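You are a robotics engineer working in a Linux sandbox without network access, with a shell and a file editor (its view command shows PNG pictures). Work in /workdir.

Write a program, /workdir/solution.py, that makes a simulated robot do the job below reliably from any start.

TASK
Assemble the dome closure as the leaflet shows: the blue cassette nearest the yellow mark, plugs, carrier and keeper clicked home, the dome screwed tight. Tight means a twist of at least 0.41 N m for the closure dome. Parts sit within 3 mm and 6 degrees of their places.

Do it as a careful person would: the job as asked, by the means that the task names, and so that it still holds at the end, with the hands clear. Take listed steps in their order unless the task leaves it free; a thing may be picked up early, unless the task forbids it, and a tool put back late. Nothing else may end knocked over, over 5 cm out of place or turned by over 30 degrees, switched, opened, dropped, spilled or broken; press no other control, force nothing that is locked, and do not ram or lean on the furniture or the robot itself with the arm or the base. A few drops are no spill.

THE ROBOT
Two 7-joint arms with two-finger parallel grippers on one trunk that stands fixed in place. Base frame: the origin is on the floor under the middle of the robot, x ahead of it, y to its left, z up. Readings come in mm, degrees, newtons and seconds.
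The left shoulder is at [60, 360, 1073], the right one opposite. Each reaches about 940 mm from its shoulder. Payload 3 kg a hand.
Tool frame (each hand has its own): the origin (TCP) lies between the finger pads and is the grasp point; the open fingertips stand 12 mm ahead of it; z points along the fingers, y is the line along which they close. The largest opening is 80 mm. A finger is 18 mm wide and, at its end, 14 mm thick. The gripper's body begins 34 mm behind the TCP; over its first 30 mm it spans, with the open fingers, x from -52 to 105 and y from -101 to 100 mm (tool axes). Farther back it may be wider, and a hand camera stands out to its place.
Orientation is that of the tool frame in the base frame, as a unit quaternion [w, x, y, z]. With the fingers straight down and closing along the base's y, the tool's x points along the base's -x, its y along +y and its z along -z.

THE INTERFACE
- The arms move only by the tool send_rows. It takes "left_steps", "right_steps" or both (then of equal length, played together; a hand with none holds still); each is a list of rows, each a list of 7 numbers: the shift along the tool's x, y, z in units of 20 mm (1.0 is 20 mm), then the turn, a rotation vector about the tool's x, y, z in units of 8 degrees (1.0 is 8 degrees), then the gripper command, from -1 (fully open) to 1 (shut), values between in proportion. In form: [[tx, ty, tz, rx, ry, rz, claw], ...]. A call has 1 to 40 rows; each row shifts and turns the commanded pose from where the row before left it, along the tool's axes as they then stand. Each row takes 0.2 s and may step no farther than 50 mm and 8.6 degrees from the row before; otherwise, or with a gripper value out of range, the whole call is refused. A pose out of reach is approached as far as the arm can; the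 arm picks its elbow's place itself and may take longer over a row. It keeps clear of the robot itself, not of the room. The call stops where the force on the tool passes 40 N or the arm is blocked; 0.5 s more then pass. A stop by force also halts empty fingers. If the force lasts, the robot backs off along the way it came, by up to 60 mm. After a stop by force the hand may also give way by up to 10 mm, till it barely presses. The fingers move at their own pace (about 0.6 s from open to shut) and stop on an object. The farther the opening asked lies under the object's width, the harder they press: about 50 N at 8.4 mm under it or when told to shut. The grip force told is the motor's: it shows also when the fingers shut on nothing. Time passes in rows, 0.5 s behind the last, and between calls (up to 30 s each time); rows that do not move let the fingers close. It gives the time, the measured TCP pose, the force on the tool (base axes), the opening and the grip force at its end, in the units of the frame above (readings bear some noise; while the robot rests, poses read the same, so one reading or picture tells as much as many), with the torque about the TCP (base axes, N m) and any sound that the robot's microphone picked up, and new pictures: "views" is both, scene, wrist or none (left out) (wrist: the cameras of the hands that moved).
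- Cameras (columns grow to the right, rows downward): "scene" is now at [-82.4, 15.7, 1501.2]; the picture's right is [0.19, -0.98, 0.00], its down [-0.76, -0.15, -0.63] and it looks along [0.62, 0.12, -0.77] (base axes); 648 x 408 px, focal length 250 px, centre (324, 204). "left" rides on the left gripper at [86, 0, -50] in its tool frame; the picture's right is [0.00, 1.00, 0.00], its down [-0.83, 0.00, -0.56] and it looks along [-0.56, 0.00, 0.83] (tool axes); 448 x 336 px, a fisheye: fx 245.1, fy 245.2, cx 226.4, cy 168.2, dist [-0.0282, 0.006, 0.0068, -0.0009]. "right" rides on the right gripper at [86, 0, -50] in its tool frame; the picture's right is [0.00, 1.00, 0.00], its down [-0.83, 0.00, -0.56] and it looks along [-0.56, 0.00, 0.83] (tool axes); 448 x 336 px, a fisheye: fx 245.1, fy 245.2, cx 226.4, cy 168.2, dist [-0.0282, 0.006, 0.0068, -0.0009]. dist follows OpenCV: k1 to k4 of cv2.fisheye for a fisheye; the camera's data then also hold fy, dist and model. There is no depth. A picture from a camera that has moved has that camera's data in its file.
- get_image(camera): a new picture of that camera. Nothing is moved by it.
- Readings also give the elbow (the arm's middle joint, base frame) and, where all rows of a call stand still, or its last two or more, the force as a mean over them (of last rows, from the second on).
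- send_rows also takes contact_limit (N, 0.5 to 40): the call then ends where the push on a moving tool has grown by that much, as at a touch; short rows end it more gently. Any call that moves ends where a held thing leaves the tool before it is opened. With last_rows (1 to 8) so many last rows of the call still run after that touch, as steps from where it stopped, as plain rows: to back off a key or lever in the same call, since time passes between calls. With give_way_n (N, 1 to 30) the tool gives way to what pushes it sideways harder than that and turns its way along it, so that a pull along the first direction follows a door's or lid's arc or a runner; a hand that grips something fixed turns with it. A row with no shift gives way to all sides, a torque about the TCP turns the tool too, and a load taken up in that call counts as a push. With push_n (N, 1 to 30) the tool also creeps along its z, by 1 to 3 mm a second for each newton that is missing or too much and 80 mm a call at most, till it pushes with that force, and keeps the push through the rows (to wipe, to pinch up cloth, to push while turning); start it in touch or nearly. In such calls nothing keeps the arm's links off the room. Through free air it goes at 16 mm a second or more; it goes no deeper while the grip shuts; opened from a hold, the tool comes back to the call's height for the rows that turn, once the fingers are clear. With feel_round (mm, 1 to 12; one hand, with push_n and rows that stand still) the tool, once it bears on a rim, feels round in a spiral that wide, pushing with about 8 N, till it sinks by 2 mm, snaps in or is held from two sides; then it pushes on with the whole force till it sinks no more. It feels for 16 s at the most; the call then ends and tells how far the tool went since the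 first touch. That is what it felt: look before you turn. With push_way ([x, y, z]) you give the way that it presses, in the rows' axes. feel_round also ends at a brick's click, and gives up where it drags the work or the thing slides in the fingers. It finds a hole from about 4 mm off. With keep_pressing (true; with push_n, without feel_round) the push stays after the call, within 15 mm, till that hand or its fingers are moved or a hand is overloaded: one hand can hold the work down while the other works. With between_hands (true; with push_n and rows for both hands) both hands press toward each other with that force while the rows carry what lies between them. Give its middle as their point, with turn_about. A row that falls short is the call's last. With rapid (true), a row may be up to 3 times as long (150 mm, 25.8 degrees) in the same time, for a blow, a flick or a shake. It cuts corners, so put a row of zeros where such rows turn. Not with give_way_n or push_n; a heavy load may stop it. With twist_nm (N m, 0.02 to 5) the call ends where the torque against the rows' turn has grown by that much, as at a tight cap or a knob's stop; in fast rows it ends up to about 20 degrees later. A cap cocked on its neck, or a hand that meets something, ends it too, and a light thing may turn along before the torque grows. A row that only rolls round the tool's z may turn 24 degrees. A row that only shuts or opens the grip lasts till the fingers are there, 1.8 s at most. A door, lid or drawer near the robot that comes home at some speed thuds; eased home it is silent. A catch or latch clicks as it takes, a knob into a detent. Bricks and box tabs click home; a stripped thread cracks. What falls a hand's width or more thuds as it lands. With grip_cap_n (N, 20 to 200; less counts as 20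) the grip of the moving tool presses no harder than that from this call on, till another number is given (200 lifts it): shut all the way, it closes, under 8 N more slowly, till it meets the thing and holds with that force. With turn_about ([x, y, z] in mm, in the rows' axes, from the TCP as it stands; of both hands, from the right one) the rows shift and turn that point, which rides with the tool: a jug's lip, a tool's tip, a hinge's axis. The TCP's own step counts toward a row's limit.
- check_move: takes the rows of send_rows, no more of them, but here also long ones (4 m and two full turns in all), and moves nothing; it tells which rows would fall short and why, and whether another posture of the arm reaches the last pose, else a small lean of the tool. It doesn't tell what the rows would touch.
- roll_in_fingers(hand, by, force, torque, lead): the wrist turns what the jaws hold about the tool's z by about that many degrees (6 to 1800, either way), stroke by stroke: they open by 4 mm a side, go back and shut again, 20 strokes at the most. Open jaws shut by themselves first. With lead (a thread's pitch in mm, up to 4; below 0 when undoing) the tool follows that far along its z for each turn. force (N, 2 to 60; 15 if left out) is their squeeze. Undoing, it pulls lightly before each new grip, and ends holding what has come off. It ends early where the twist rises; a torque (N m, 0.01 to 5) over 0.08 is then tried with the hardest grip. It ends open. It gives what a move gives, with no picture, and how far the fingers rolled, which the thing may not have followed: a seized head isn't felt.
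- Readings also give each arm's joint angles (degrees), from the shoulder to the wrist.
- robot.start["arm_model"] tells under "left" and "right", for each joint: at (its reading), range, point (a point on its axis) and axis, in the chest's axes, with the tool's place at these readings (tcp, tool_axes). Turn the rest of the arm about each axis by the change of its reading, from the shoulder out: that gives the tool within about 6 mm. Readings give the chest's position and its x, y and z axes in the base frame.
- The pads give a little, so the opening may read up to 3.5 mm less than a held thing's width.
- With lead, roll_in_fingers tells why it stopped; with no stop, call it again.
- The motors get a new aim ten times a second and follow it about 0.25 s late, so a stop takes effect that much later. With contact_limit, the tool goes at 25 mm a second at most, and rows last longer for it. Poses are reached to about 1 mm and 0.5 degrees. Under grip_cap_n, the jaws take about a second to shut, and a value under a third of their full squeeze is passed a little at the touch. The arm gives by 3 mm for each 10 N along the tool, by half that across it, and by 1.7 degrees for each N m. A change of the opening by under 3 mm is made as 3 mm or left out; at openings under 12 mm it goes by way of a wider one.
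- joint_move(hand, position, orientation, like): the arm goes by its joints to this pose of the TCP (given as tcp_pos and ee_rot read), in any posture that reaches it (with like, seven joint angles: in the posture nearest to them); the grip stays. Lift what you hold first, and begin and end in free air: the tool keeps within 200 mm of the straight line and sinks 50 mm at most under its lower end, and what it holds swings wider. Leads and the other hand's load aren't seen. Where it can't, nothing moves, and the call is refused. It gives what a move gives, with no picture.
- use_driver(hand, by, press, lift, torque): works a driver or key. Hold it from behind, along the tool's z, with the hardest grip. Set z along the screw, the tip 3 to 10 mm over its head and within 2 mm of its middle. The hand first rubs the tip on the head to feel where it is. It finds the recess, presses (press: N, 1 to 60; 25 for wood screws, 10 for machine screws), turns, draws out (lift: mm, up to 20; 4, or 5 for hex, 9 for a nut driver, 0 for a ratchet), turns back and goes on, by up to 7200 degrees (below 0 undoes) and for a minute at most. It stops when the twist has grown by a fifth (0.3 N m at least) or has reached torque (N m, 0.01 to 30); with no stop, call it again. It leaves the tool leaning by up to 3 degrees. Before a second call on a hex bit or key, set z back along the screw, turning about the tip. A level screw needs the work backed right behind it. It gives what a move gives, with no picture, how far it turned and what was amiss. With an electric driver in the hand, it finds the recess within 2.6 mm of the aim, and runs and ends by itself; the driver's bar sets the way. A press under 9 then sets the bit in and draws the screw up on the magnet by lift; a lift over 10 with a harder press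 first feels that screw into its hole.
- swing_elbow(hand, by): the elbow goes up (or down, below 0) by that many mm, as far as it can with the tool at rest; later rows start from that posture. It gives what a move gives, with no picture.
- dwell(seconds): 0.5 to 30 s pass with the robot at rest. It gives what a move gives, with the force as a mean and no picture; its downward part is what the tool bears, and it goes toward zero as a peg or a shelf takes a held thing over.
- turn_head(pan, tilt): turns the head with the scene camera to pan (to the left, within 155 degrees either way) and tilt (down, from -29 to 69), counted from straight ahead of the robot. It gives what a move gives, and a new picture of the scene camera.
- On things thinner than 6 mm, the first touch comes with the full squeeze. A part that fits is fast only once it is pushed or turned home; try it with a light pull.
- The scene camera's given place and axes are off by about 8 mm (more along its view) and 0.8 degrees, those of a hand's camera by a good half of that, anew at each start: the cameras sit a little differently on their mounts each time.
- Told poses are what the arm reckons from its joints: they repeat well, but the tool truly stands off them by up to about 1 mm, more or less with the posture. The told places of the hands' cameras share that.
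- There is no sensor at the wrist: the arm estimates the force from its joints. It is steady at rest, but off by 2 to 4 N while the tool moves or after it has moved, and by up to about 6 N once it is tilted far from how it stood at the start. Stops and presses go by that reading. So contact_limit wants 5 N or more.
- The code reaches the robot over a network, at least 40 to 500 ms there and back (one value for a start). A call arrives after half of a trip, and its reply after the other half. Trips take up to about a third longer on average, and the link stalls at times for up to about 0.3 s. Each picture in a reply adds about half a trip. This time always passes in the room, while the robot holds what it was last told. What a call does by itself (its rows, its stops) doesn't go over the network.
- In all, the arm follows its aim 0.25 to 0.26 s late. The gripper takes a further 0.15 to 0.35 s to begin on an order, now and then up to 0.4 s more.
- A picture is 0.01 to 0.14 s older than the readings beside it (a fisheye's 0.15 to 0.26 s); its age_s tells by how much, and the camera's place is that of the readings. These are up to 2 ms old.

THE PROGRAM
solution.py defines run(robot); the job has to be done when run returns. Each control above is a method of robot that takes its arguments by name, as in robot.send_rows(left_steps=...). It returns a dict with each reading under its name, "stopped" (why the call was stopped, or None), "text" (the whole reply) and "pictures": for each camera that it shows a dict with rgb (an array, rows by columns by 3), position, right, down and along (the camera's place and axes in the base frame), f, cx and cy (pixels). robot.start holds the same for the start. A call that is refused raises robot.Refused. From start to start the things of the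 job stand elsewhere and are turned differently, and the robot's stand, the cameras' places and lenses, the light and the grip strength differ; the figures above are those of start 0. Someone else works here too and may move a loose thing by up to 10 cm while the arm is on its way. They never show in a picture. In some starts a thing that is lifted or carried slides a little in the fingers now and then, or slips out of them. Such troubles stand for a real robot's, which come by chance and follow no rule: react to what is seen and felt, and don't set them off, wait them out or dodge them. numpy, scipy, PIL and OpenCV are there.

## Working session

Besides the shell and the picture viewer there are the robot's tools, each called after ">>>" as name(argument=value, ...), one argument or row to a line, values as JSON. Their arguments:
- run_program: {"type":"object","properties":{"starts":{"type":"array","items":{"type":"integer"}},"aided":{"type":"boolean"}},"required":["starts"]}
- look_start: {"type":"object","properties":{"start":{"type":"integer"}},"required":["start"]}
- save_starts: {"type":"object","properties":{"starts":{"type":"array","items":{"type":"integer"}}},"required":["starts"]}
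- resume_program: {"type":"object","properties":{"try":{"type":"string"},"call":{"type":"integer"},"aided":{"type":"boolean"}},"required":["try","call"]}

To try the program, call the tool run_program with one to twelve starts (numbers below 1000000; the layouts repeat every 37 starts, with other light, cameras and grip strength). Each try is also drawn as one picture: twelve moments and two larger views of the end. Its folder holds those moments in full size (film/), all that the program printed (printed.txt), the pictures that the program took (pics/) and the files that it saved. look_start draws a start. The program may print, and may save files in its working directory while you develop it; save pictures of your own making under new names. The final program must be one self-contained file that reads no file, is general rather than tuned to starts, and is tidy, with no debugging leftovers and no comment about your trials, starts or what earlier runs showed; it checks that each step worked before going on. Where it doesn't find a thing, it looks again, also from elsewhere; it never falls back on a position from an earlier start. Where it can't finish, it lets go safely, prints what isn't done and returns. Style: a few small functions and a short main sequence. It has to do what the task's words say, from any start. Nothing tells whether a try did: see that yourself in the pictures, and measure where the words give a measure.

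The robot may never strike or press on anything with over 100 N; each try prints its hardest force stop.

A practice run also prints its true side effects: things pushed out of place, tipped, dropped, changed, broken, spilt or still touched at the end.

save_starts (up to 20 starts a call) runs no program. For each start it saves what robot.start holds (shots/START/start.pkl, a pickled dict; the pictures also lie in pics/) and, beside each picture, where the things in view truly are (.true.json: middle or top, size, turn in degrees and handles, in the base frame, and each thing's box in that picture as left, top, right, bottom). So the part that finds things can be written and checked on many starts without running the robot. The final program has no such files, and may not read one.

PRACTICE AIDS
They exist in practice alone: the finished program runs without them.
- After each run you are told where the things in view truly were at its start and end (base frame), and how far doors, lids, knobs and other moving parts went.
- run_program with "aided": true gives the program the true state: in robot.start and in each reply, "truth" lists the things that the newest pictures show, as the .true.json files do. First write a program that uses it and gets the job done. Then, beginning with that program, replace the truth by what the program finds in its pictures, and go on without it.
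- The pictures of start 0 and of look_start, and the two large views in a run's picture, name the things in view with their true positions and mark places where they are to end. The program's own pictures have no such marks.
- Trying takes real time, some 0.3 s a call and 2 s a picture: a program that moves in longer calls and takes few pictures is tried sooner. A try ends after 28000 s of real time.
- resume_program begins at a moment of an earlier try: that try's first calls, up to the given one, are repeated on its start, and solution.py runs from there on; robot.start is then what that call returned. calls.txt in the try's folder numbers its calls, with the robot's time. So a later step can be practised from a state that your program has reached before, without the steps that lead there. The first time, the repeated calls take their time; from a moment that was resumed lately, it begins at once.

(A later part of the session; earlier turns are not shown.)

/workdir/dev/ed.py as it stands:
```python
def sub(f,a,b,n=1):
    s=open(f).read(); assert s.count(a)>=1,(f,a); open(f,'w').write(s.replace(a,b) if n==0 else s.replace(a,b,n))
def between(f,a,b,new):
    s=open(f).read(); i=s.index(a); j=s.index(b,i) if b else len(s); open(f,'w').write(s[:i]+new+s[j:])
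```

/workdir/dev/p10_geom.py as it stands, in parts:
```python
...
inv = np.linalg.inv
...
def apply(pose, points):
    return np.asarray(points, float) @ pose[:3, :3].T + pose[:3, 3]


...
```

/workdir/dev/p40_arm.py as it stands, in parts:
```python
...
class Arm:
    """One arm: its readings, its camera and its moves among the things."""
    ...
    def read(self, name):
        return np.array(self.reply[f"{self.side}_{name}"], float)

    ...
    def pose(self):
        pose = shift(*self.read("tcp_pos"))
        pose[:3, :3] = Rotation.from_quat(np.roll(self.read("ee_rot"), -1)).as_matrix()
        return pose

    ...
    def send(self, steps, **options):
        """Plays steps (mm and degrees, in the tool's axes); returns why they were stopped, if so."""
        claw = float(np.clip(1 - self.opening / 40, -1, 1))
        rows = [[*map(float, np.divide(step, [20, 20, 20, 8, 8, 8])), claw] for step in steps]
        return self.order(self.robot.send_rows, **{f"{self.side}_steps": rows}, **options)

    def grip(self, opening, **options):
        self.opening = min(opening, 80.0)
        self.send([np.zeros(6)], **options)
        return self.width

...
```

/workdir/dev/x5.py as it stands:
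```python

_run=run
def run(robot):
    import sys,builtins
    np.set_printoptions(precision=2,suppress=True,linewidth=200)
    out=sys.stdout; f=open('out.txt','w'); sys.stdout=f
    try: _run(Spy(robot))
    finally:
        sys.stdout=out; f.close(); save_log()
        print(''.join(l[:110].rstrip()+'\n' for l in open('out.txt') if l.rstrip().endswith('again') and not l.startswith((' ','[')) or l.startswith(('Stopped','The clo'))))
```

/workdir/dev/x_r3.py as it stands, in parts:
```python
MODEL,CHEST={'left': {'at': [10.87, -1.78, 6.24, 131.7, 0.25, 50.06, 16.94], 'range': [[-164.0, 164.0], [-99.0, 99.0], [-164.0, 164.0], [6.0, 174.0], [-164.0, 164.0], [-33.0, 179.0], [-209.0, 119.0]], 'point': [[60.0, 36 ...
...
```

View /tmp/a.png

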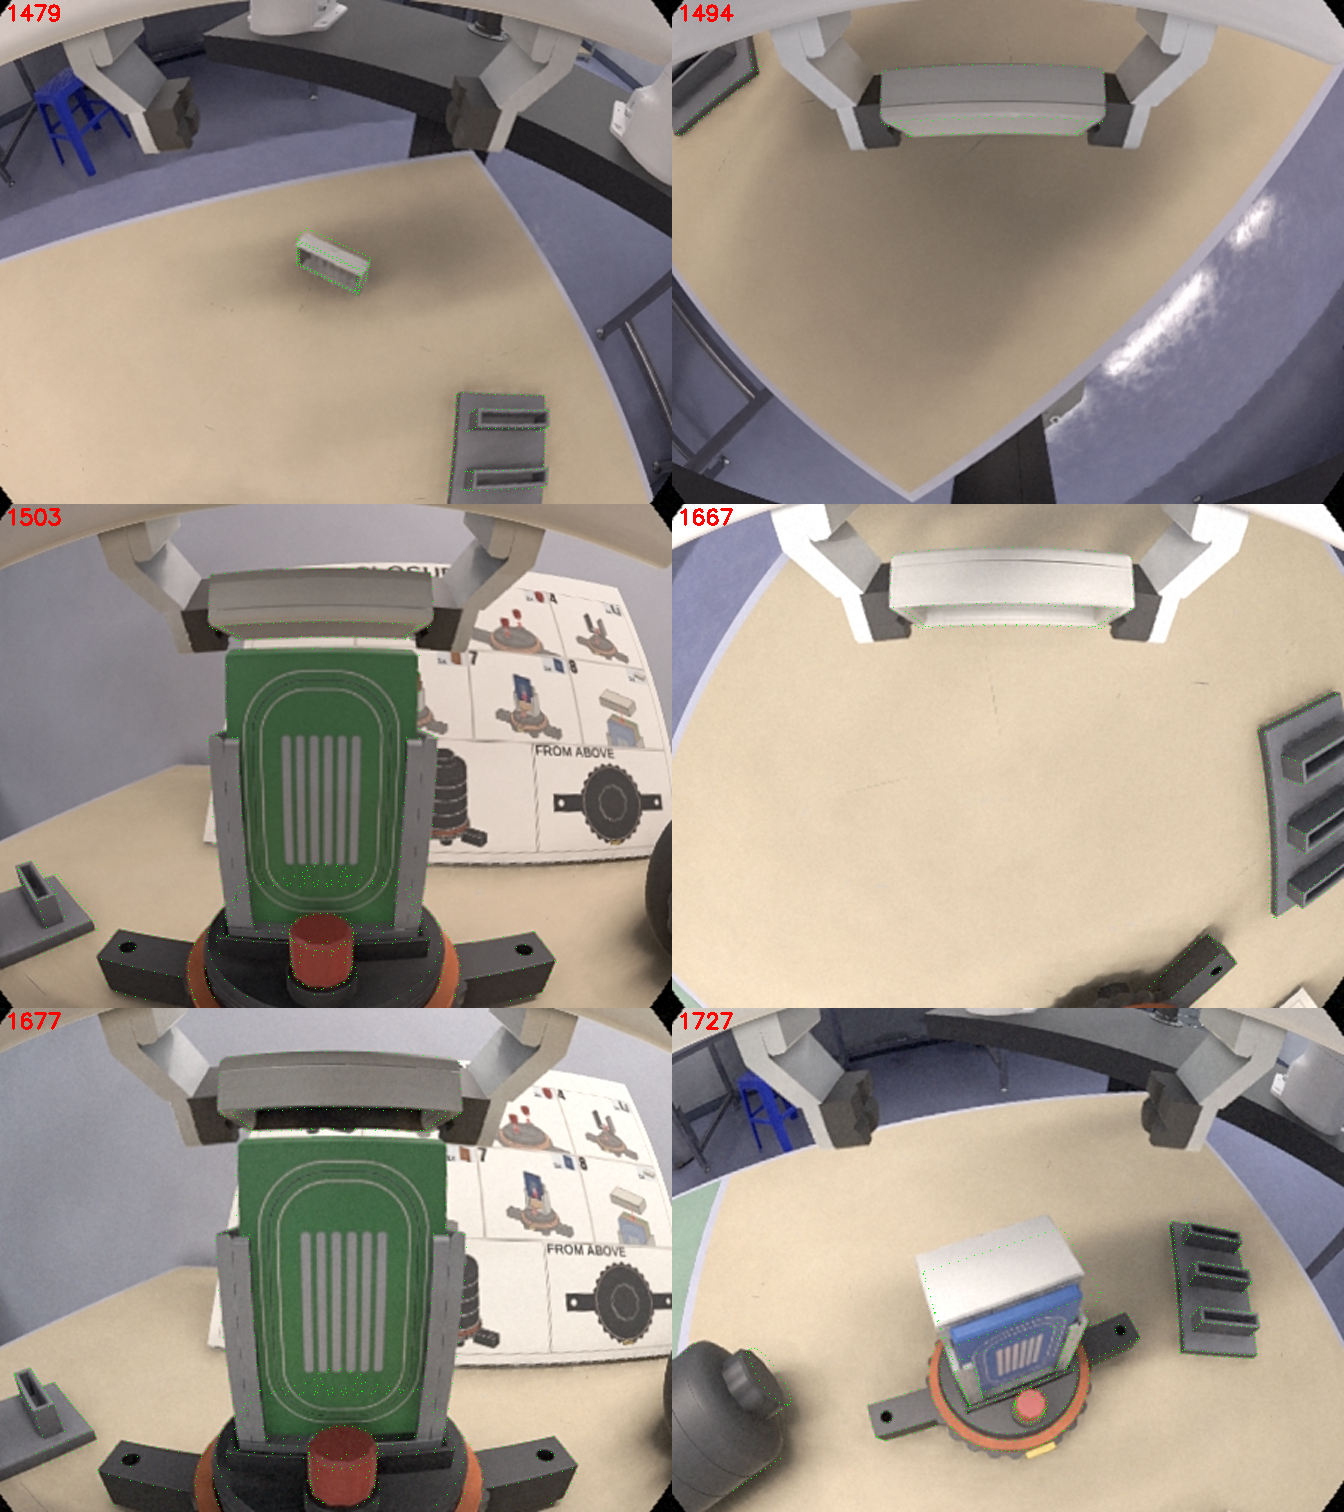

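```bash
cd /workdir/dev; export OMP_NUM_THREADS=1; cat > z13.py <<'E'
import pickle,glob,collections,numpy as np
from scipy.spatial.transform import Rotation
rows=[]
for f in sorted(glob.glob('/workdir/runs/0[3-5]*/log.pkl')):
    try: L=pickle.load(open(f,'rb'))
    except Exception: continue
    for i,(n,k,r) in enumerate(L[:-3]):
        if r.get('heard') and 'snap' in r['heard'] and n=='send_rows':
            s='left' if 'left_steps' in k else 'right'; r2=L[i+1][2]; R=Rotation.from_quat(np.roll(r[s+'_ee_rot'],-1)); R2=Rotation.from_quat(np.roll(r2[s+'_ee_rot'],-1))
            j=i
            while 'contact_limit' not in L[j][1]: j-=1
            r0=L[j-1][2]; F=R.inv().apply(np.subtract(r[s+'_contact_force'],r0[s+'_contact_force'])); T=R.inv().apply(np.subtract(r[s+'_torque'],r0[s+'_torque']))
            Fb=np.subtract(r[s+'_contact_force'],r0[s+'_contact_force'])
            rows.append((f[14:-8],i+1,r[s+'_width'],round(np.degrees(np.arccos(-R.as_matrix()[2,2]))),k.get('push_n'),r2.get('heard'),Fb.round(1),F.round(1),T.round(2),np.subtract(r2[s+'_tcp_pos'],r[s+'_tcp_pos']).round(1),(R.inv()*R2).as_rotvec(degrees=True).round(1),round(r2['t']-r['t'],1)))
pickle.dump(rows,open('/tmp/snaps.pkl','wb'))
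pl=[x for x in rows if 13<x[2]<17 and x[3]>-1]
print(collections.Counter((x[3]//10*10,x[4],x[5]) for x in pl))
for x in rows:
    if x[5]: print(*x)
print()
for x in [x for x in pl if x[3]>30 and not x[5]][-25:]: print(*x)
E
python z13.py
```

```text
/workdir/dev/z13.py:14: RuntimeWarning: invalid value encountered in arccos
  rows.append((f[14:-8],i+1,r[s+'_width'],round(np.degrees(np.arccos(-R.as_matrix()[2,2]))),k.get('push_n'),r2.get('heard'),Fb.round(1),F.round(1),T.round(2),np.subtract(r2[s+'_tcp_pos'],r[s+'_tcp_pos']).round(1),(R.inv()*R2).as_rotvec(degrees=True).round(1),round(r2['t']-r['t'],1)))
Traceback (most recent call last):
  File "/workdir/dev/z13.py", line 14, in <module>
    rows.append((f[14:-8],i+1,r[s+'_width'],round(np.degrees(np.arccos(-R.as_matrix()[2,2]))),k.get('push_n'),r2.get('heard'),Fb.round(1),F.round(1),T.round(2),np.subtract(r2[s+'_tcp_pos'],r[s+'_tcp_pos']).round(1),(R.inv()*R2).as_rotvec(degrees=True).round(1),round(r2['t']-r['t'],1)))
                                            ~~~~~^^^^^^^^^^^^^^^^^^^^^^^^^^^^^^^^^^^^^^^^^^^^
ValueError: cannot convert float NaN to integer
```

```bash
cd /workdir/dev; export OMP_NUM_THREADS=1; sed -i 's/np.arccos(-R.as_matrix()\[2,2\])/np.arccos(np.clip(-R.as_matrix()[2,2],-1,1))/' z13.py; python z13.py; sed -n '/^def press_home/,/^def carry/p' p70_steps.py; sed -n '/^def let_go/,/^def put_down/p' p70_steps.py
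```

```text
Counter({(40, 22, None): 91, (40, 30, None): 53, (40, 12, None): 17, (40, None, None): 6, (40, 22, 'pop'): 5, (40, 30, 'pop'): 3, (0, 12, None): 2, (0, 22, None): 1})
036_start55 247 14.9 45 22 pop [-4.1  2.7 20.9] [-18.1  -1.3 -11.4] [ 0.06 -0.1   0.27] [ 0.  -0.1  0.9] [0. 0. 0.] 1.9
037_start68 172 14.6 45 22 pop [-7.3 -3.6 23.7] [-16.4   8.  -17.2] [ 0.08  0.03 -0.08] [ 0.5 -0.1  0.8] [-0.1 -0.   0.1] 2.1
038_start79 178 14.7 46 30 pop [-9.9 -2.8 31.2] [-20.5   9.8 -23.7] [0.01 0.04 0.03] [1.  0.  1.3] [0. 0. 0.] 2.4
038_start79 223 14.7 45 22 pop [-9.2  2.6 19.7] [-14.2  -9.3 -13.9] [-0.37 -0.28  0.18] [0.  0.  0.7] [0. 0. 0.] 2.2
041_start133 214 14.4 45 30 pop [-5.9 -5.  29. ] [-21.4   7.5 -19.6] [-0.35 -0.08  0.15] [0.  0.5 1.5] [0. 0. 0.] 2.5
043_start136 334 14.9 46 30 pop [-6.8 -3.5 29.8] [-19.9   7.2 -22.3] [-0.26 -0.05 -0.04] [ 0.8 -0.1  1.1] [0. 0. 0.] 1.9
043_start139 269 14.4 45 22 pop [-3.1 -4.2 19.7] [-11.7   4.  -16.2] [-0.3  -0.05  0.09] [0.1 0.1 0.9] [0. 0. 0.] 2.4
052_start1016 418 14.8 45 22 pop [-7.4  0.2 21. ] [-16.9  -6.8 -12.9] [ 0.02  0.09 -0.04] [0.3 0.1 0.7] [-0.1 -0.1 -0.1] 2.2

043_start139 136 14.4 45 30 None [-4.5  1.4 29.6] [-22.7  -4.  -19.2] [ 0.15 -0.13 -0.11] [ 0.5  0.2 -0.2] [ 0.1 -0.1 -0.1] 1.9
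043_start140 223 14.3 46 30 None [-4.7 -3.6 30. ] [-19.8   5.2 -22.8] [-0.07 -0.33 -0.03] [ 1.1 -0.5 -0.1] [0.  0.  0.1] 2.0
043_start140 260 14.3 46 30 None [-8.1 -2.4 30.5] [-19.9   8.  -23.3] [ 0.09 -0.18  0.11] [ 0.8 -0.5  0.1] [-0.1 -0.1 -0. ] 2.2
043_start141 228 14.6 46 22 None [-5.8 -7.4 22.9] [-10.2   3.1 -22.3] [-0.19 -0.26 -0.22] [-0.1 -0.1  0.1] [-0.1 -0.2 -0.1] 1.8
047_start167 256 14.6 45 22 None [-1.  -0.2 19.2] [-13.8   1.  -13.4] [-0.12 -0.24  0.1 ] [0.  0.  0.1] [-0.  -0.2 -0.1] 2.0
047_start167 378 14.4 45 22 None [-3.3  0.4 18.5] [-14.6   2.6 -11.6] [-0.19 -0.22  0.1 ] [-0.2 -0.2  0. ] [0.1 0.2 0. ] 1.6
047_start170 211 14.2 45 22 None [-6.6 -3.8 26.3] [-20.4   7.1 -16.8] [-0.24 -0.24  0.17] [ 0.1 -0.3  0. ] [-0.   0.   0.2] 1.8
047_start170 243 14.2 45 12 None [-1.9 -3.1 16.2] [-11.7   3.6 -11.2] [-0.15 -0.33  0.09] [ 0.  -0.1  0. ] [ 0.   0.1 -0. ] 1.5
047_start176 171 14.6 46 30 None [-8.2 -6.  31.4] [-21.5   9.9 -23. ] [-0.28 -0.15 -0.01] [ 0.1 -0.1  1.1] [ 0.2 -0.  -0.2] 2.4
047_start176 217 14.3 45 30 None [-5.9  1.2 25. ] [-18.1  -6.  -17.3] [ 0.23 -0.13 -0.09] [0.2 0.4 0.2] [ 0.1 -0.  -0.1] 2.0
047_start183 156 14.5 45 12 None [-2.3 -1.1 11.3] [-8.2  2.5 -7.8] [0.11 0.08 0.  ] [-0.2 -0.1  0.2] [ 0.1  0.  -0.2] 1.7
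047_start183 233 14.5 46 22 None [-7.1 -4.2 18.1] [-13.1   8.3 -12.5] [ 0.21 -0.32  0.05] [ 0.  -0.2  0. ] [ 0.1  0.  -0.1] 2.1
052_start1012 314 14.5 46 22 None [-5.4  3.  20.7] [-14.6  -6.1 -14.7] [ 0.17  0.05 -0.07] [ 0.1  0.4 -0.1] [0. 0. 0.] 1.9
052_start1012 359 14.4 46 22 None [-5.7 -2.2 23.3] [-15.4   5.7 -17.7] [-0.11 -0.28  0.06] [-0.3 -0.5  0. ] [ 0.1  0.  -0.1] 2.4
052_start1013 250 14.8 45 30 None [-9.6  1.2 29.7] [-22.3  -9.4 -19.8] [ 0.39 -0.1  -0.18] [ 0.  -0.2  0. ] [0.1 0.1 0.3] 2.1
052_start1013 295 14.3 46 22 None [-6.9 -3.9 21.5] [-11.5   5.3 -19.1] [-0.18 -0.21  0.15] [ 0.6 -0.3  0.1] [-0.1 -0.1  0. ] 1.9
052_start1014 280 14.3 45 12 None [-3.2 -4.7 11.6] [ -4.2  -0.5 -12.2] [-0.43 -0.12  0.02] [-0.3  0.  -0.2] [ 0.  -0.1 -0. ] 1.5
052_start1014 316 14.1 46 22 None [-4.  -2.8 21.4] [-12.2   1.2 -18.2] [-0.19 -0.13 -0.1 ] [-0.6 -0.8 -0.3] [-0.2 -0.1 -0.1] 2.1
052_start1015 331 14.7 44 30 None [-6.7 -0.9 26.7] [-21.9  -4.9 -16. ] [ 0.37 -0.06 -0.16] [ 0.7  0.  -0.9] [0.1 0.2 0. ] 2.0
052_start1016 256 14.8 45 30 None [-3.7  0.5 27.2] [-19.5  -3.5 -19. ] [ 0.3  -0.04 -0.23] [1.  0.8 0.5] [0.1 0.1 0. ] 1.6
052_start1017 294 14.4 45 22 None [-5.8  3.  19.9] [-14.5  -6.6 -13.6] [ 0.18 -0.29 -0.15] [ 0.2 -0.8  0.7] [-0.   0.2 -0.4] 2.1
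052_start1017 436 14.4 45 12 None [-1.2  0.7 11.2] [-7.4  1.  -8.5] [ 0.02 -0.07 -0.11] [-0.3  0.2  0. ] [-0.   0.  -0.1] 1.7
052_start1018 268 14.5 45 12 None [-1.8  1.  14. ] [-11.    1.4  -8.8] [ 0.05  0.17 -0.04] [ 0.7 -0.9  0.5] [-0.1  0.1 -0.3] 1.8
052_start1018 689 14.3 45 22 None [-6.4  0.7 21.8] [-17.7   5.5 -13.1] [-0.07 -0.08 -0.04] [0.  0.  0.2] [0. 0. 0.] 2.2
052_start1019 432 14.6 46 22 None [-8.   1.1 22.1] [-17.7  -7.5 -13.5] [ 0.21 -0.12 -0.1 ] [-0.3  0.5 -0.1] [-0.1 -0.1  0.1] 1.8
def press_home(arm):
    """Pushes straight down, harder and harder, till a click is heard."""
    for force in (22, 30):
        if not arm.clicked:
            arm.push(force)
    if not arm.clicked:
        arm.glide(lifted(arm.pose, -18), pace=0.7)
        say(arm, f'shove')


def lower_in(arm, seat):
    """Lowers the held part into its seat, trying a little to each side where it lands on the rim."""
    part, kind = arm.load, arm.load.kind
    axes = unit([np.cross(arm.pose[:3, 1], UP), arm.pose[:3, 1] * [1, 1, 0]])

    def height():
        return (part.pose - seat)[2, 3]

    for probe in PROBES:
        aim = shift(*np.dot(probe, axes)) @ seat @ inv(part.in_hand)
        arm.move(lifted(aim, kind.entry + 3), pace=4)
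        if not arm.glide(lifted(aim, -7), pace=3, contact_limit=6):
            raise Trouble(f"the {part.name} meets nothing at its seat")
        say(arm, f'in {probe}'); note('   off', show(inv(seat) @ part.pose))
        if kind.press:
            arm.push(12)
            if height() < kind.catch:
                press_home(arm)
        if arm.clicked or height() < (4 if kind.press else kind.catch):
            return
        arm.move(lifted(arm.pose, kind.entry + 3 - height()), pace=4)
        check_load(arm, arm.look())
    raise Trouble(f"the {part.name} doesn't go in")


def set_in(bench, arm):
    """Sets the held part into its seat and lets go; returns whether it is heard or seen to be home."""
    part = arm.load
    try:
        seat = line_up(bench, arm)
    except Moved:
        arm.move(lifted(arm.pose, 50))
        bench.search(bench.base)
        seat = line_up(bench, arm)
    if part is bench.ring:
        arm.move(lifted(seat, part.kind.drop) @ inv(part.in_hand), pace=3, contact_limit=6)
    else:
        lower_in(arm, seat)
    let_go(arm)
    part.pose = seat
    return arm.clicked if part.kind.press else seated(arm.look(), part, seat)


def press_on(bench, part, seat):
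    """Presses a part that stands in its seat with the fingertips; returns whether it is home."""
    press = part.kind.press
    tools = [seat @ like @ press.pose for like in part.kind.likes]
    way = easiest(bench.arms, part, press, tools, 30)
    if not way:
        raise Trouble(f"no way to press the {part.name} home")
    arm = way.arm
    bench.go(way, lifted(way.tool, 30))
    track(arm.look(), bench.base)
    tool = bench.base.pose @ part.seat @ inv(seat) @ way.tool
    arm.grip(press.opening, grip_cap_n=200)
    arm.move(lifted(tool, 15), pace=5)
    touched = arm.glide(lifted(tool, -7), pace=3, contact_limit=6)
    if touched:
        press_home(arm)
    home = arm.clicked or touched and (arm.pose - tool)[2, 3] < 2.5
    arm.move(lifted(arm.pose, 40), pace=10)
    return home


def carry(bench, part, seat):
def let_go(arm):
    arm.load = None
    if arm.opening == 0:
        arm.grip(arm.width + 11)
    arm.glide(arm.pose @ shift(z=-50), pace=15)


def put_down(bench, arm, stages, hover=30):
```

```bash
cd /workdir/dev; cat > /tmp/e.py <<'E'
import sys; sys.path.insert(0,'/workdir/dev')
from ed import *
print(open('p40_arm.py').read().split('def order')[1][:900])
print(open('p00_head.py').read())
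E
python /tmp/e.py; head -2 x_r3.py > x_r4.py; cat >> x_r4.py <<'E'
def run(robot):
    robot.start.update({'arm_model':MODEL,'chest position':CHEST})
    a=Arm(robot,'left',[]); a.opening=0
    def st(): return f"{a.reply.get('heard')} z{a.pose[2,3]:.1f} F{a.read('contact_force')[2]:.0f}"
    def push(f,**k): a.send([np.zeros(6)]*7,push_n=f,push_way=(-a.pose[2,:3]).tolist(),**k); return f'p{f}: '+st()
    def rest(): a.send([np.zeros(6)]); return 'rest: '+st()
    def op(): a.grip(a.width+11); s='open: '+st(); a.grip(0); return s+' | shut: '+st()
    for i in range(6): print('A',push(30),'|',rest())
    for i in range(8): print('B',push(30),'|',op())
    for i in range(8): print('C',push(30,keep_pressing=True),'|',push(5),'|',op())
    for i in range(8): print('D',push(30),'|',rest(),'|',op())
    for i in range(8): print('E',push(30,keep_pressing=True),'|',op())
E
./build.sh x_truth.py x_log.py x_r4.py x5.py
```

```text
(self, control, **arguments):
        """Calls one of the robot's controls; returns why it was stopped, if so."""
        try:
            self.reply = control(**arguments)
        except self.robot.Refused as refusal:
            raise Refused(str(refusal))
        self.clicked |= any(word in str(self.reply.get("heard")) for word in ("snap", "click"))
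        if self.load:
            self.load.pose = self.pose @ self.load.in_hand
            if "left the tool" in str(self.reply["stopped"]):
                raise Trouble(f"the {self.load.name} has slipped out of the fingers")
        return self.reply["stopped"]

    def send(self, steps, **options):
        """Plays steps (mm and degrees, in the tool's axes); returns why they were stopped, if so."""
        claw = float(np.clip(1 - self.opening / 40, -1, 1))
        rows = [[*map(float, np.divide(step, [20, 20, 20, 8, 8, 8])), claw] fo
"""Assembles the dome closure: ring, plugs, carrier, cassettes, keeper, dome."""
from collections import namedtuple
from contextlib import suppress
from copy import copy
from functools import cached_property, lru_cache, reduce
from itertools import islice, permutations, product
from operator import itemgetter

import cv2
import numpy as np
from scipy.fft import irfft2, rfft2
from scipy.spatial.transform import Rotation
```

>>> resume_program(
  try="052_start1016",
  call=417,
  aided=true,
)

```text
start 1016: the program crashed; ended at 955 s after 124 calls; force stops 7, the hardest at 48 N; side effects: dc base is still touched; picture: runs/053_start1016/film.png
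truly, at the start (base frame, mm): closure base middle [648.0, 24.0, 766.0], turned -100.0 degrees; blue splice cassette middle [594.0, 209.0, 788.0], turned -58.0 degrees; orange splice cassette middle [630.0, 231.0, 788.0], turned -58.0 degrees; green splice cassette middle [558.0, 186.0, 788.0], turned -58.0 degrees; sealing ring middle [627.0, -267.0, 744.0], turned 139.0 degrees; port plug middle [786.0, -48.0, 748.0], turned 24.0 degrees; port plug middle [768.0, -104.0, 748.0], turned 116.0 degrees; cassette carrier middle [587.0, -132.0, 755.0], turned 68.0 degrees; cassette keeper middle [523.0, 43.0, 747.0], turned 38.0 degrees; closure dome middle [806.0, -209.0, 787.0], turned 176.0 degrees; slotted stand middle [594.0, 209.0, 753.0], turned -58.0 degrees
truly, at the end (base frame, mm): closure base middle [650.0, 59.0, 766.0], turned -82.0 degrees; blue splice cassette middle [594.0, 209.0, 788.0], turned -58.0 degrees; orange splice cassette middle [630.0, 231.0, 788.0], turned -58.0 degrees; green splice cassette middle [558.0, 186.0, 788.0], turned -58.0 degrees; sealing ring middle [649.0, 59.0, 768.0], turned 179.0 degrees; port plug middle [621.0, 55.0, 796.0], turned 40.0 degrees; port plug middle [678.0, 63.0, 795.0], turned 68.0 degrees; cassette carrier middle [587.0, -132.0, 755.0], turned 68.0 degrees; cassette keeper middle [523.0, 43.0, 747.0], turned 38.0 degrees; closure dome middle [806.0, -209.0, 787.0], turned 176.0 degrees; slotted stand middle [594.0, 209.0, 753.0], turned -58.0 degrees; leaflet middle [1027.0, 42.0, 873.0], turned -98.0 degrees
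Traceback (most recent call last):
  File "solution.py", line 1791, in run
    sys.stdout=out; f.close(); save_log()
                               ~~~~~~~~^^
  File "solution.py", line 1741, in save_log
    pickle.dump((dict(BENCH[0].arms[0].robot.start),NOTES),open('notes.pkl','wb'))
                      ~~~~~^^^
IndexError: list index out of range
```

```bash
cd /workdir; cat runs/053*/out.txt
```

```text
A p30: snap z806.8 F29 | rest: None z806.8 F29
A p30: None z806.8 F29 | rest: None z806.8 F29
A p30: None z806.8 F29 | rest: None z806.8 F29
A p30: None z806.8 F30 | rest: None z806.8 F29
A p30: None z806.8 F29 | rest: None z806.8 F29
A p30: None z806.8 F29 | rest: None z806.8 F29
B p30: None z806.8 F29 | open: pop z807.8 F1 | shut: None z807.8 F1
B p30: snap z806.7 F31 | open: pop z807.9 F0 | shut: None z808.3 F1
B p30: snap z806.9 F31 | open: None z806.9 F1 | shut: None z807.2 F2
B p30: None z807.0 F30 | open: None z807.1 F1 | shut: None z807.2 F1
B p30: None z807.1 F30 | open: None z807.1 F1 | shut: None z807.1 F2
B p30: None z807.1 F31 | open: None z807.1 F1 | shut: None z807.1 F1
B p30: None z807.0 F31 | open: None z807.1 F2 | shut: None z807.4 F2
B p30: None z807.0 F32 | open: None z807.0 F1 | shut: None z807.1 F1
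C p30: None z807.1 F29 | p5: None z807.1 F4 | open: None z806.1 F2 | shut: None z807.4 F6
C p30: None z807.3 F30 | p5: None z807.7 F5 | open: None z807.2 F2 | shut: None z807.3 F2
C p30: None z807.1 F29 | p5: None z807.2 F4 | open: None z805.6 F1 | shut: None z807.3 F4
C p30: None z806.5 F30 | p5: pop z808.1 F5 | open: None z806.7 F2 | shut: None z807.0 F2
C p30: None z806.0 F30 | p5: None z806.3 F4 | open: None z805.3 F2 | shut: None z806.0 F3
C p30: None z805.3 F30 | p5: None z805.6 F6 | open: None z805.5 F1 | shut: None z805.8 F1
C p30: None z804.6 F30 | p5: None z805.1 F5 | open: None z805.0 F1 | shut: None z805.5 F2
C p30: None z803.8 F30 | p5: None z804.9 F6 | open: None z805.0 F1 | shut: None z805.2 F1
D p30: None z803.4 F30 | rest: None z803.4 F30 | open: None z804.2 F1 | shut: None z804.2 F1
D p30: None z802.6 F30 | rest: None z802.6 F30 | open: None z802.7 F2 | shut: None z807.2 F10
D p30: None z807.1 F30 | rest: None z807.1 F30 | open: None z807.2 F1 | shut: None z807.4 F2
D p30: None z806.9 F30 | rest: None z806.9 F30 | open: None z807.1 F2 | shut: None z807.1 F2
D p30: None z804.1 F28 | rest: None z804.1 F28 | open: None z807.3 F4 | shut: None z807.0 F3
D p30: None z804.0 F30 | rest: None z804.0 F30 | open: None z807.2 F1 | shut: None z807.1 F-0
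D p30: None z803.6 F29 | rest: None z803.6 F29 | open: None z807.0 F1 | shut: None z806.9 F-0
D p30: None z803.9 F29 | rest: None z803.9 F29 | open: None z807.3 F2 | shut: None z807.2 F1
E p30: None z803.6 F31 | open: None z804.4 F27 | shut: None z806.0 F9
E p30: None z803.5 F30 | open: None z804.1 F24 | shut: None z806.0 F8
E p30: None z803.8 F30 | open: None z804.2 F25 | shut: None z805.6 F10
E p30: None z803.5 F30 | open: None z803.9 F27 | shut: None z805.7 F8
E p30: None z803.2 F30 | open: None z803.7 F25 | shut: None z805.3 F10
E p30: None z803.0 F30 | open: None z803.6 F25 | shut: None z805.2 F10
E p30: None z799.5 F19 | open: None z800.3 F2 | shut: None z800.2 F3
E p30: None z799.2 F31 | open: None z799.1 F31 | shut: None z799.1 F31
```

```bash
cd /workdir/dev; export OMP_NUM_THREADS=1; python - <<'E'
import pickle,glob,collections,re
for f in sorted(glob.glob('/workdir/runs/0[3-5]*/log.pkl')):
    try: L=pickle.load(open(f,'rb')); txt=open(f[:-7]+'out.txt').read()
    except Exception: continue
    h=[w for n,k,r in L for w in re.findall('snap|pop',str(r.get('heard')))]
    if 'is assembled' in txt and (h.count('snap')!=4 or 'pop' in h): print(f[14:-8],h)
E
cd ../runs; grep -h -A1 -E "(keeper|plug|carrier) seated" 0[3-5]*/out.txt | grep -v "^--" | paste - - | cut -c1-130; grep -h "PLAN" 0[3-5]*/out.txt | grep direct | sed -E 's/.*PLAN (\w+ )?(\w+) (left|right) (\[[0-9, ]*\]).*/\2 \4/' | sort | uniq -c; grep -n "clicked" ../dev/*.py | grep -v "^../dev/p"
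```

```text
036_start55 ['snap', 'snap', 'pop', 'snap', 'snap']
037_start68 ['snap', 'pop', 'snap', 'snap', 'snap']
038_start79 ['snap', 'pop', 'snap', 'pop', 'snap', 'snap']
042_start135 ['snap', 'snap', 'snap']
043_start136 ['snap', 'snap', 'pop', 'snap', 'snap']
043_start139 ['snap', 'snap', 'pop', 'snap', 'snap']
052_start1014 ['snap', 'snap', 'snap']
052_start1016 ['snap', 'snap', 'pop', 'snap', 'snap']
 93 first plug seated q0.78 n107 [ 0.5  0.1 -0.3 -0.   0.6 -0. ] E[-0. -1. -0.]	 93 PLAN second plug left [8] 2.1 [ 540.6   40.   
 133 second plug seated q0.78 n89 [-0.6  0.2  0.1  0.  -0.   0. ] E[1. 1. 0.]	 133 PLAN carrier right [9] 1.8 [563.8  40.  755.   
 173 carrier seated q0.57 n246 [ 0.7  0.2 -1.6  0.6  0.1 -0.1] E[-1. -1. -2.]	 173 PLAN green cassette right [0] 0.5 direct
 260 keeper seated q0.87 n112 [ 0.7  0.  -1.2 -0.3 -0.3  0.2] E[-1. -1. -1.]	 260 PLAN dome left [5] 3.9 [ 682.    -0.   787.  -12
 109 first plug seated q0.72 n107 [ 0.1 -0.1 -0.1 -0.   0.3 -0. ] E[-0. -0.  0.]	second plug: no way to take the second plug; tryi
 143 first plug seated q0.66 n86 [-0.1  0.1  0.5 -0.1 -0.2 -0. ] E[-0. -0.  0.]	 143 PLAN second plug left [9] 2.3 [610.   29.4 74
 92 first plug seated q0.65 n107 [ 0.5 -0.4 -0.  -0.2 -0.3  0. ] E[ 0. -0.  0.]	 92 PLAN second plug left [0] 1.2 direct
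 114 second plug seated q0.69 n106 [ 0.1  0.1 -0.3  0.7 -0.3  0. ] E[ 0.  0. -0.]	 114 PLAN carrier right [0] 2.2 direct
 140 carrier seated q0.68 n239 [ 0.7 -0.7 -1.4 -0.   0.1 -0.4] E[-0.  0. -1.]	 140 PLAN green cassette right [0] 0.4 direct
 226 keeper seated q0.90 n145 [ 0.3 -0.1  0.  -0.1 -0.4 -0.3] E[ 1. -0.  0.]	 226 PLAN dome right [5] 4.1 [ 580.9   50.9  787.   1
 136 first plug seated q0.77 n86 [ 0.5 -0.5 -0.1 -0.3 -0.4  0. ] E[-0. -1. -0.]	second plug: no way to take the second plug; tryin
 247 first plug seated q0.65 n106 [ 0.4 -0.4 -0.1  0.3  1.  -0. ] E[-2.  0. -0.]	 247 PLAN second plug right [0] 0.9 direct
 303 second plug seated q0.00 n0 [0. 0. 0. 0. 0. 0.] E[-0. -0.  0.]	 303 PLAN carrier right [0] 0.6 direct
 327 carrier seated q0.58 n255 [ 0.1  0.3  0.2 -0.4 -0.3 -0.1] E[0. 0. 1.]	 327 PLAN green cassette right [0] 0.5 direct
 426 keeper seated q0.94 n112 [ 0.2  0.4 -0.2 -0.   0.3 -0.1] E[ 0.  1. -0.]	 426 PLAN dome right [3] 0.6 direct
 75 first plug seated q0.82 n103 [-0.5  0.3 -0.4  0.9  0.1 -0. ] E[-2. -1. -1.]	 75 PLAN second plug left [0] 0.9 direct
 97 second plug seated q0.67 n107 [-0.1  0.  -0.2  0.1  0.6 -0. ] E[-0. -0. -1.]	 97 PLAN carrier left [4] 1.6 [583.8  -0.  755.  
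 191 carrier seated q0.58 n243 [ 0.  -0.3 -1.3  0.5  0.2  0.5] E[ 0.  1. -1.]	 191 PLAN green cassette left [0] 0.5 direct
 277 keeper seated q0.68 n144 [ 0.5  0.8 -0.1  0.5 -1.   0.9] E[-1.  1. -0.]	 277 PLAN dome left [3] 1.5 direct
 193 first plug seated q0.57 n106 [-0.4  0.2  0.5  0.6  1.2 -0. ] E[ 0. -1.  1.]	 193 PLAN second plug left [8] 2.2 [ 480.6   -0. 
 233 second plug seated q0.65 n106 [ 0.7  0.6 -0.2 -1.  -0.8 -0. ] E[ 0.  1. -0.]	 233 PLAN carrier left [5] 1.9 [483.8  20.  755.
 274 carrier seated q0.64 n257 [-0.1 -0.   0.4  0.4  0.1 -0.2] E[-1.  0.  1.]	 274 PLAN green cassette right [0] 0.5 direct
 418 keeper seated q0.78 n144 [ 0.6 -0.4 -0.2 -0.  -0.5 -0.3] E[-0.  0. -0.]	 418 PLAN dome left [1] 1.0 direct
 196 first plug seated q0.72 n98 [ 1.   1.3 -1.2 -0.8 -0.4  0. ] E[-2.  1. -2.]	 212 base tracked q0.59 n585 [ 2.1  1.9  0.   0.  
 238 first plug seated q0.53 n108 [0.1 0.2 0.2 0.2 0.1 0. ] E[0. 0. 0.]	 243 base tracked q0.68 n613 [-0.  -0.3 -0.   0.  -0.  -0.
 275 first plug seated q0.67 n107 [ 0.4 -0.5 -0.6  0.2 -0.1  0. ] E[-0.  0. -1.]	 280 base tracked q0.66 n555 [ 0.5 -0.5 -0.   0. 
 182 first plug seated q0.70 n117 [ 0.1  1.   0.2  1.1 -0.5  0. ] E[ 0.  0. -1.]	 198 base tracked q0.63 n634 [-0.9  0.7 -0.5  0. 
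 245 second plug seated q0.43 n113 [ 1.1 -0.3  0.6  0.1  0.4 -0. ] E[-0.  0.  0.]	 260 base tracked q0.68 n668 [ 0.5 -0.5 -0.7 -0.
 181 first plug seated q0.81 n97 [ 1.7  0.4 -2.4 -0.1  0.9  0. ] E[ 0. -0. -3.]	 196 base tracked q0.62 n617 [ 0.7 -0.5 -0.2  0.  
 256 second plug seated q0.86 n90 [ 0.9 -0.9 -2.5  0.   1.4  0. ] E[ 0.  1. -3.]	 271 base tracked q0.55 n655 [-0.4 -1.4  0.2  0. 
 202 first plug seated q0.35 n97 [ 1.5 -0.2 -1.3  0.1 -0.  -0. ] E[102. 102.  46.]	 202 first plug found q0.75 n147 [-107.9  -95. 
 275 first plug seated q0.38 n107 [-0.7  0.4 -1.   0.3 -0.2  0. ] E[-107. -155.   46.]	 275 first plug found q0.83 n149 [103.1 143
 235 first plug seated q0.39 n109 [-0.2  0.7  0.  -0.4 -0.2  0. ] E[136.  50.  47.]	 258 first plug found q0.60 n444 [-128.7  -39.
 223 first plug seated q0.36 n115 [ 1.3  0.5  1.2 -0.6  1.   0. ] E[-1.  0.  1.]	 242 first plug found q0.64 n340 [2.1 0.9 0.1 0. 
 330 second plug seated q0.53 n95 [-0.   1.4 -1.5 -0.6 -0.1 -0. ] E[  5. -57.  -2.]	 345 base tracked q0.58 n728 [ 0.3  0.4  0.  -
 354 second plug seated q0.34 n86 [-0.6 -0.9 -1.5  0.4 -0.   0. ] E[  4. -59.  -2.]	 374 second plug found q0.59 n445 [-179.1  -26
 522 second plug seated q0.56 n97 [ 0.5  1.6 -2.6  0.4 -0.7  0. ] E[-2. -2. -3.]	 538 base tracked q0.60 n633 [ 1.7  4.2 -0.   0. 
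 641 carrier seated q0.17 n298 [-1.9  1.8 -2.  -2.5  0.   0.1] E[  3. 161.  61.]	 661 carrier found q0.41 n979 [  19.3 -141.1  -55
 834 keeper seated q0.44 n186 [-0.4  2.9 -5.6  0.3 -0.4  0.3] E[104. 169. 119.]	 838 base tracked q0.67 n856 [ 0.1 -0.3 -0.1 -0.  
 945 keeper seated q0.26 n186 [ 1.1 -2.1 -2.3  0.2  0.   0. ] E[-341.  -29.  122.]	 973 keeper found q0.61 n558 [ 343.8   25.6 -15
 407 second plug seated q0.72 n98 [ 2.  -0.2 -1.9  0.  -1.   0. ] E[-1. -0. -3.]	 407    colour 0.99
 1727 keeper seated q0.40 n162 [ 1.7  0.  -1.4 -0.1 -0.3  0.5] E[ 7.  8. -1.]	 1727    colour 0.46
 514 second plug seated q0.61 n117 [ 0.9 -0.3  1.3  0.6 -0.5  0. ] E[ 0. -1.  1.]	 514    colour 0.96
     97 carrier [0]
      8 carrier [1]
    167 cassette [0]
    134 cassette [1]
     44 cassette [2]
      1 cassette [5]
      1 cassette [6]
      1 dome [0]
      6 dome [1]
     23 dome [2]
     41 dome [3]
     21 dome [4]
     48 keeper [0]
     24 keeper [1]
      7 keeper [2]
      1 keeper [3]
      2 keeper [4]
      6 keeper [5]
      8 keeper [6]
    227 plug [0]
      4 plug [1]
    123 ring [0]
      2 ring [1]
```

```bash
cd /workdir/runs; for f in 0[3-5]*/out.txt; do if grep -q "PLAN keeper.*\[[678]\]" $f; then echo == $f; grep -E "PLAN keeper|keeper:|keeper fallen|snap|Stopped|assembled" $f | awk '/keeper/{f=1} f' | cut -c1-130; fi; done; cd ../dev; python - <<'E'
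import pickle
for run in ('043_start130','042_start135'):
    L=pickle.load(open(f'/workdir/runs/{run}/log.pkl','rb')); last=None
    for i,(n,k,r) in enumerate(L,1):
        if r.get('pictures'):
            t=[(t['tilt'],round(t['centre'][2])) for t in r['truth'] if 'keeper' in t['name']]
            if t and (not last or abs(t[0][0]-last[0][0])>20): print(i,t,end=' '); last=t
    print()
E
```

```text
== 043_start130/out.txt
 727 PLAN keeper right [5] 1.1 direct
keeper: dropped on purpose; trying again
 805 keeper fallen c0.28 3/33 q0.55 n840 [ 418.7 -285.2  755.8  116.7  137.1   -0. ] E[-0. -0.  2.]
 864 keeper fallen c0.24 0/33 q0.40 n841 [ 420.6 -285.9  758.4  124.8 -108.1  -27.8] E[-1. -1.  5.]
 864 PLAN keeper left [8] 5.4 [ 494.8 -255.2  757.    91.5  -37.9  -33.5]
keeper: the keeper isn't seen in the fingers as it was taken; trying again
 938 keeper fallen c0.30 3/33 q0.59 n811 [ 479.7 -273.7  755.4  -61.5 -169.1    0. ] E[1. 0. 2.]
 938 PLAN keeper right [8] 7.4 [ 556.8 -220.   757.    74.4  -74.4  -65.8]
 978 PLAN keeper right [6] 3.1 direct
keeper: the keeper doesn't go in; trying again
 1088 keeper fallen c0.46 2/33 q0.49 n840 [ 565.  -203.8  760.    64.3  153.6   36.8] 
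 1088 PLAN keeper right [8] 10.4 [ 556.8 -220.   757.    74.4  -74.4  -65.8]
 1121 PLAN keeper left [0] 0.8 direct
keeper: the keeper doesn't go in; trying again
 1269 keeper fallen c0.49 4/33 q0.51 n815 [ 548.2 -223.6  758.8   -1.  -173.8  -45.5] E[-1. -0.  6.]
 1269 PLAN keeper right [8] 12.6 [ 556.8 -220.   757.    74.4  -74.4  -65.8]
 1306 PLAN keeper left [3] 2.1 direct
keeper: the keeper doesn't go in; trying again
 1460 keeper fallen c0.33 1/33 q0.56 n802 [ 551.1 -218.8  757.2  180.    -0.4   -0. ] E[ 1. -1.  3.]
 1460 PLAN keeper right [8] 15.5 [ 556.8 -220.   757.    74.4  -74.4  -65.8]
 1498 PLAN keeper right [6] 7.6 direct
keeper: stopped in row 3 (right hand): the force on the tool changed by as much as was asked; the commanded pose now lies on the r
 1527 PLAN keeper right [6] 8.4 direct
keeper: stopped in row 3 (right hand): the force on the tool changed by as much as was asked; the commanded pose now lies on the r
 1562 PLAN keeper right [6] 7.4 direct
keeper: the keeper doesn't go in; trying again
 1696 keeper fallen c0.27 5/33 q0.70 n657 [ 545.6 -224.2  755.8  -84.9   35.4  -35.4] E[ 0. -0. -0.]
 1696 PLAN keeper left [6] 4.1 direct
keeper: the keeper doesn't go in; trying again
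 1824 keeper fallen c0.28 32/33 q0.65 n588 [ 550.1 -218.5  755.4   -0.6 -127.   127. ] E[ 1. -0. -1.]
 1824 PLAN keeper right [6] 7.9 direct
keeper: the keeper doesn't go in; trying again
Stopped: keeper FAILED [('cassette keeper', [391.0, -143.0, 885.0], 180)]. Not done: the keeper isn't set in, the dome isn't set i
== 052_start1014/out.txt
 1356 PLAN keeper right [2] 0.9 direct
keeper: dropped on purpose; trying again
 1430 keeper fallen c0.35 16/49 q0.53 n840 [ 760.  -122.4  753.9 -100.4  149.4    0. ] E[-1.  1.  0.]
 1430 PLAN keeper right [8] 5.7 [516.8  -0.  757.   74.4 -74.4 -65.8]
 1479 keeper fallen c0.13 32/49 q0.69 n652 [504.8   0.9 755.4  69.4  69.2  69.1] E[-0.  1. -1.]
 1479 PLAN keeper right [6] 2.6 direct
keeper: the keeper doesn't go in; trying again
keeper: the keeper has slipped out of the fingers; trying again
 1602 keeper fallen c0.14 29/49 q0.65 n840 [529.    0.1 753.7 127.3 127.3  -0. ] E[ 0. -1. -0.]
 1602 PLAN keeper left [8] 6.4 [516.8  -0.  757.   74.4 -74.4 -65.8]
 1654 keeper fallen c0.07 46/49 q0.73 n721 [519.9   0.6 756.1 -69.5 -69.   69. ] E[ 0. -0.  0.]
 1654 PLAN keeper left [6] 4.3 direct
The closure is assembled and its dome is tight.
2 [(0, 747)] 770 [(180, 747)] 978 [(90, 756)] 998 [(180, 901)] 1498 [(90, 756)] 1582 [(180, 901)] 1651 [(90, 756)] 1719 [(11, 898)] 1790 [(90, 756)] 1855 [(180, 900)] 
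2 [(0, 747)] 
```

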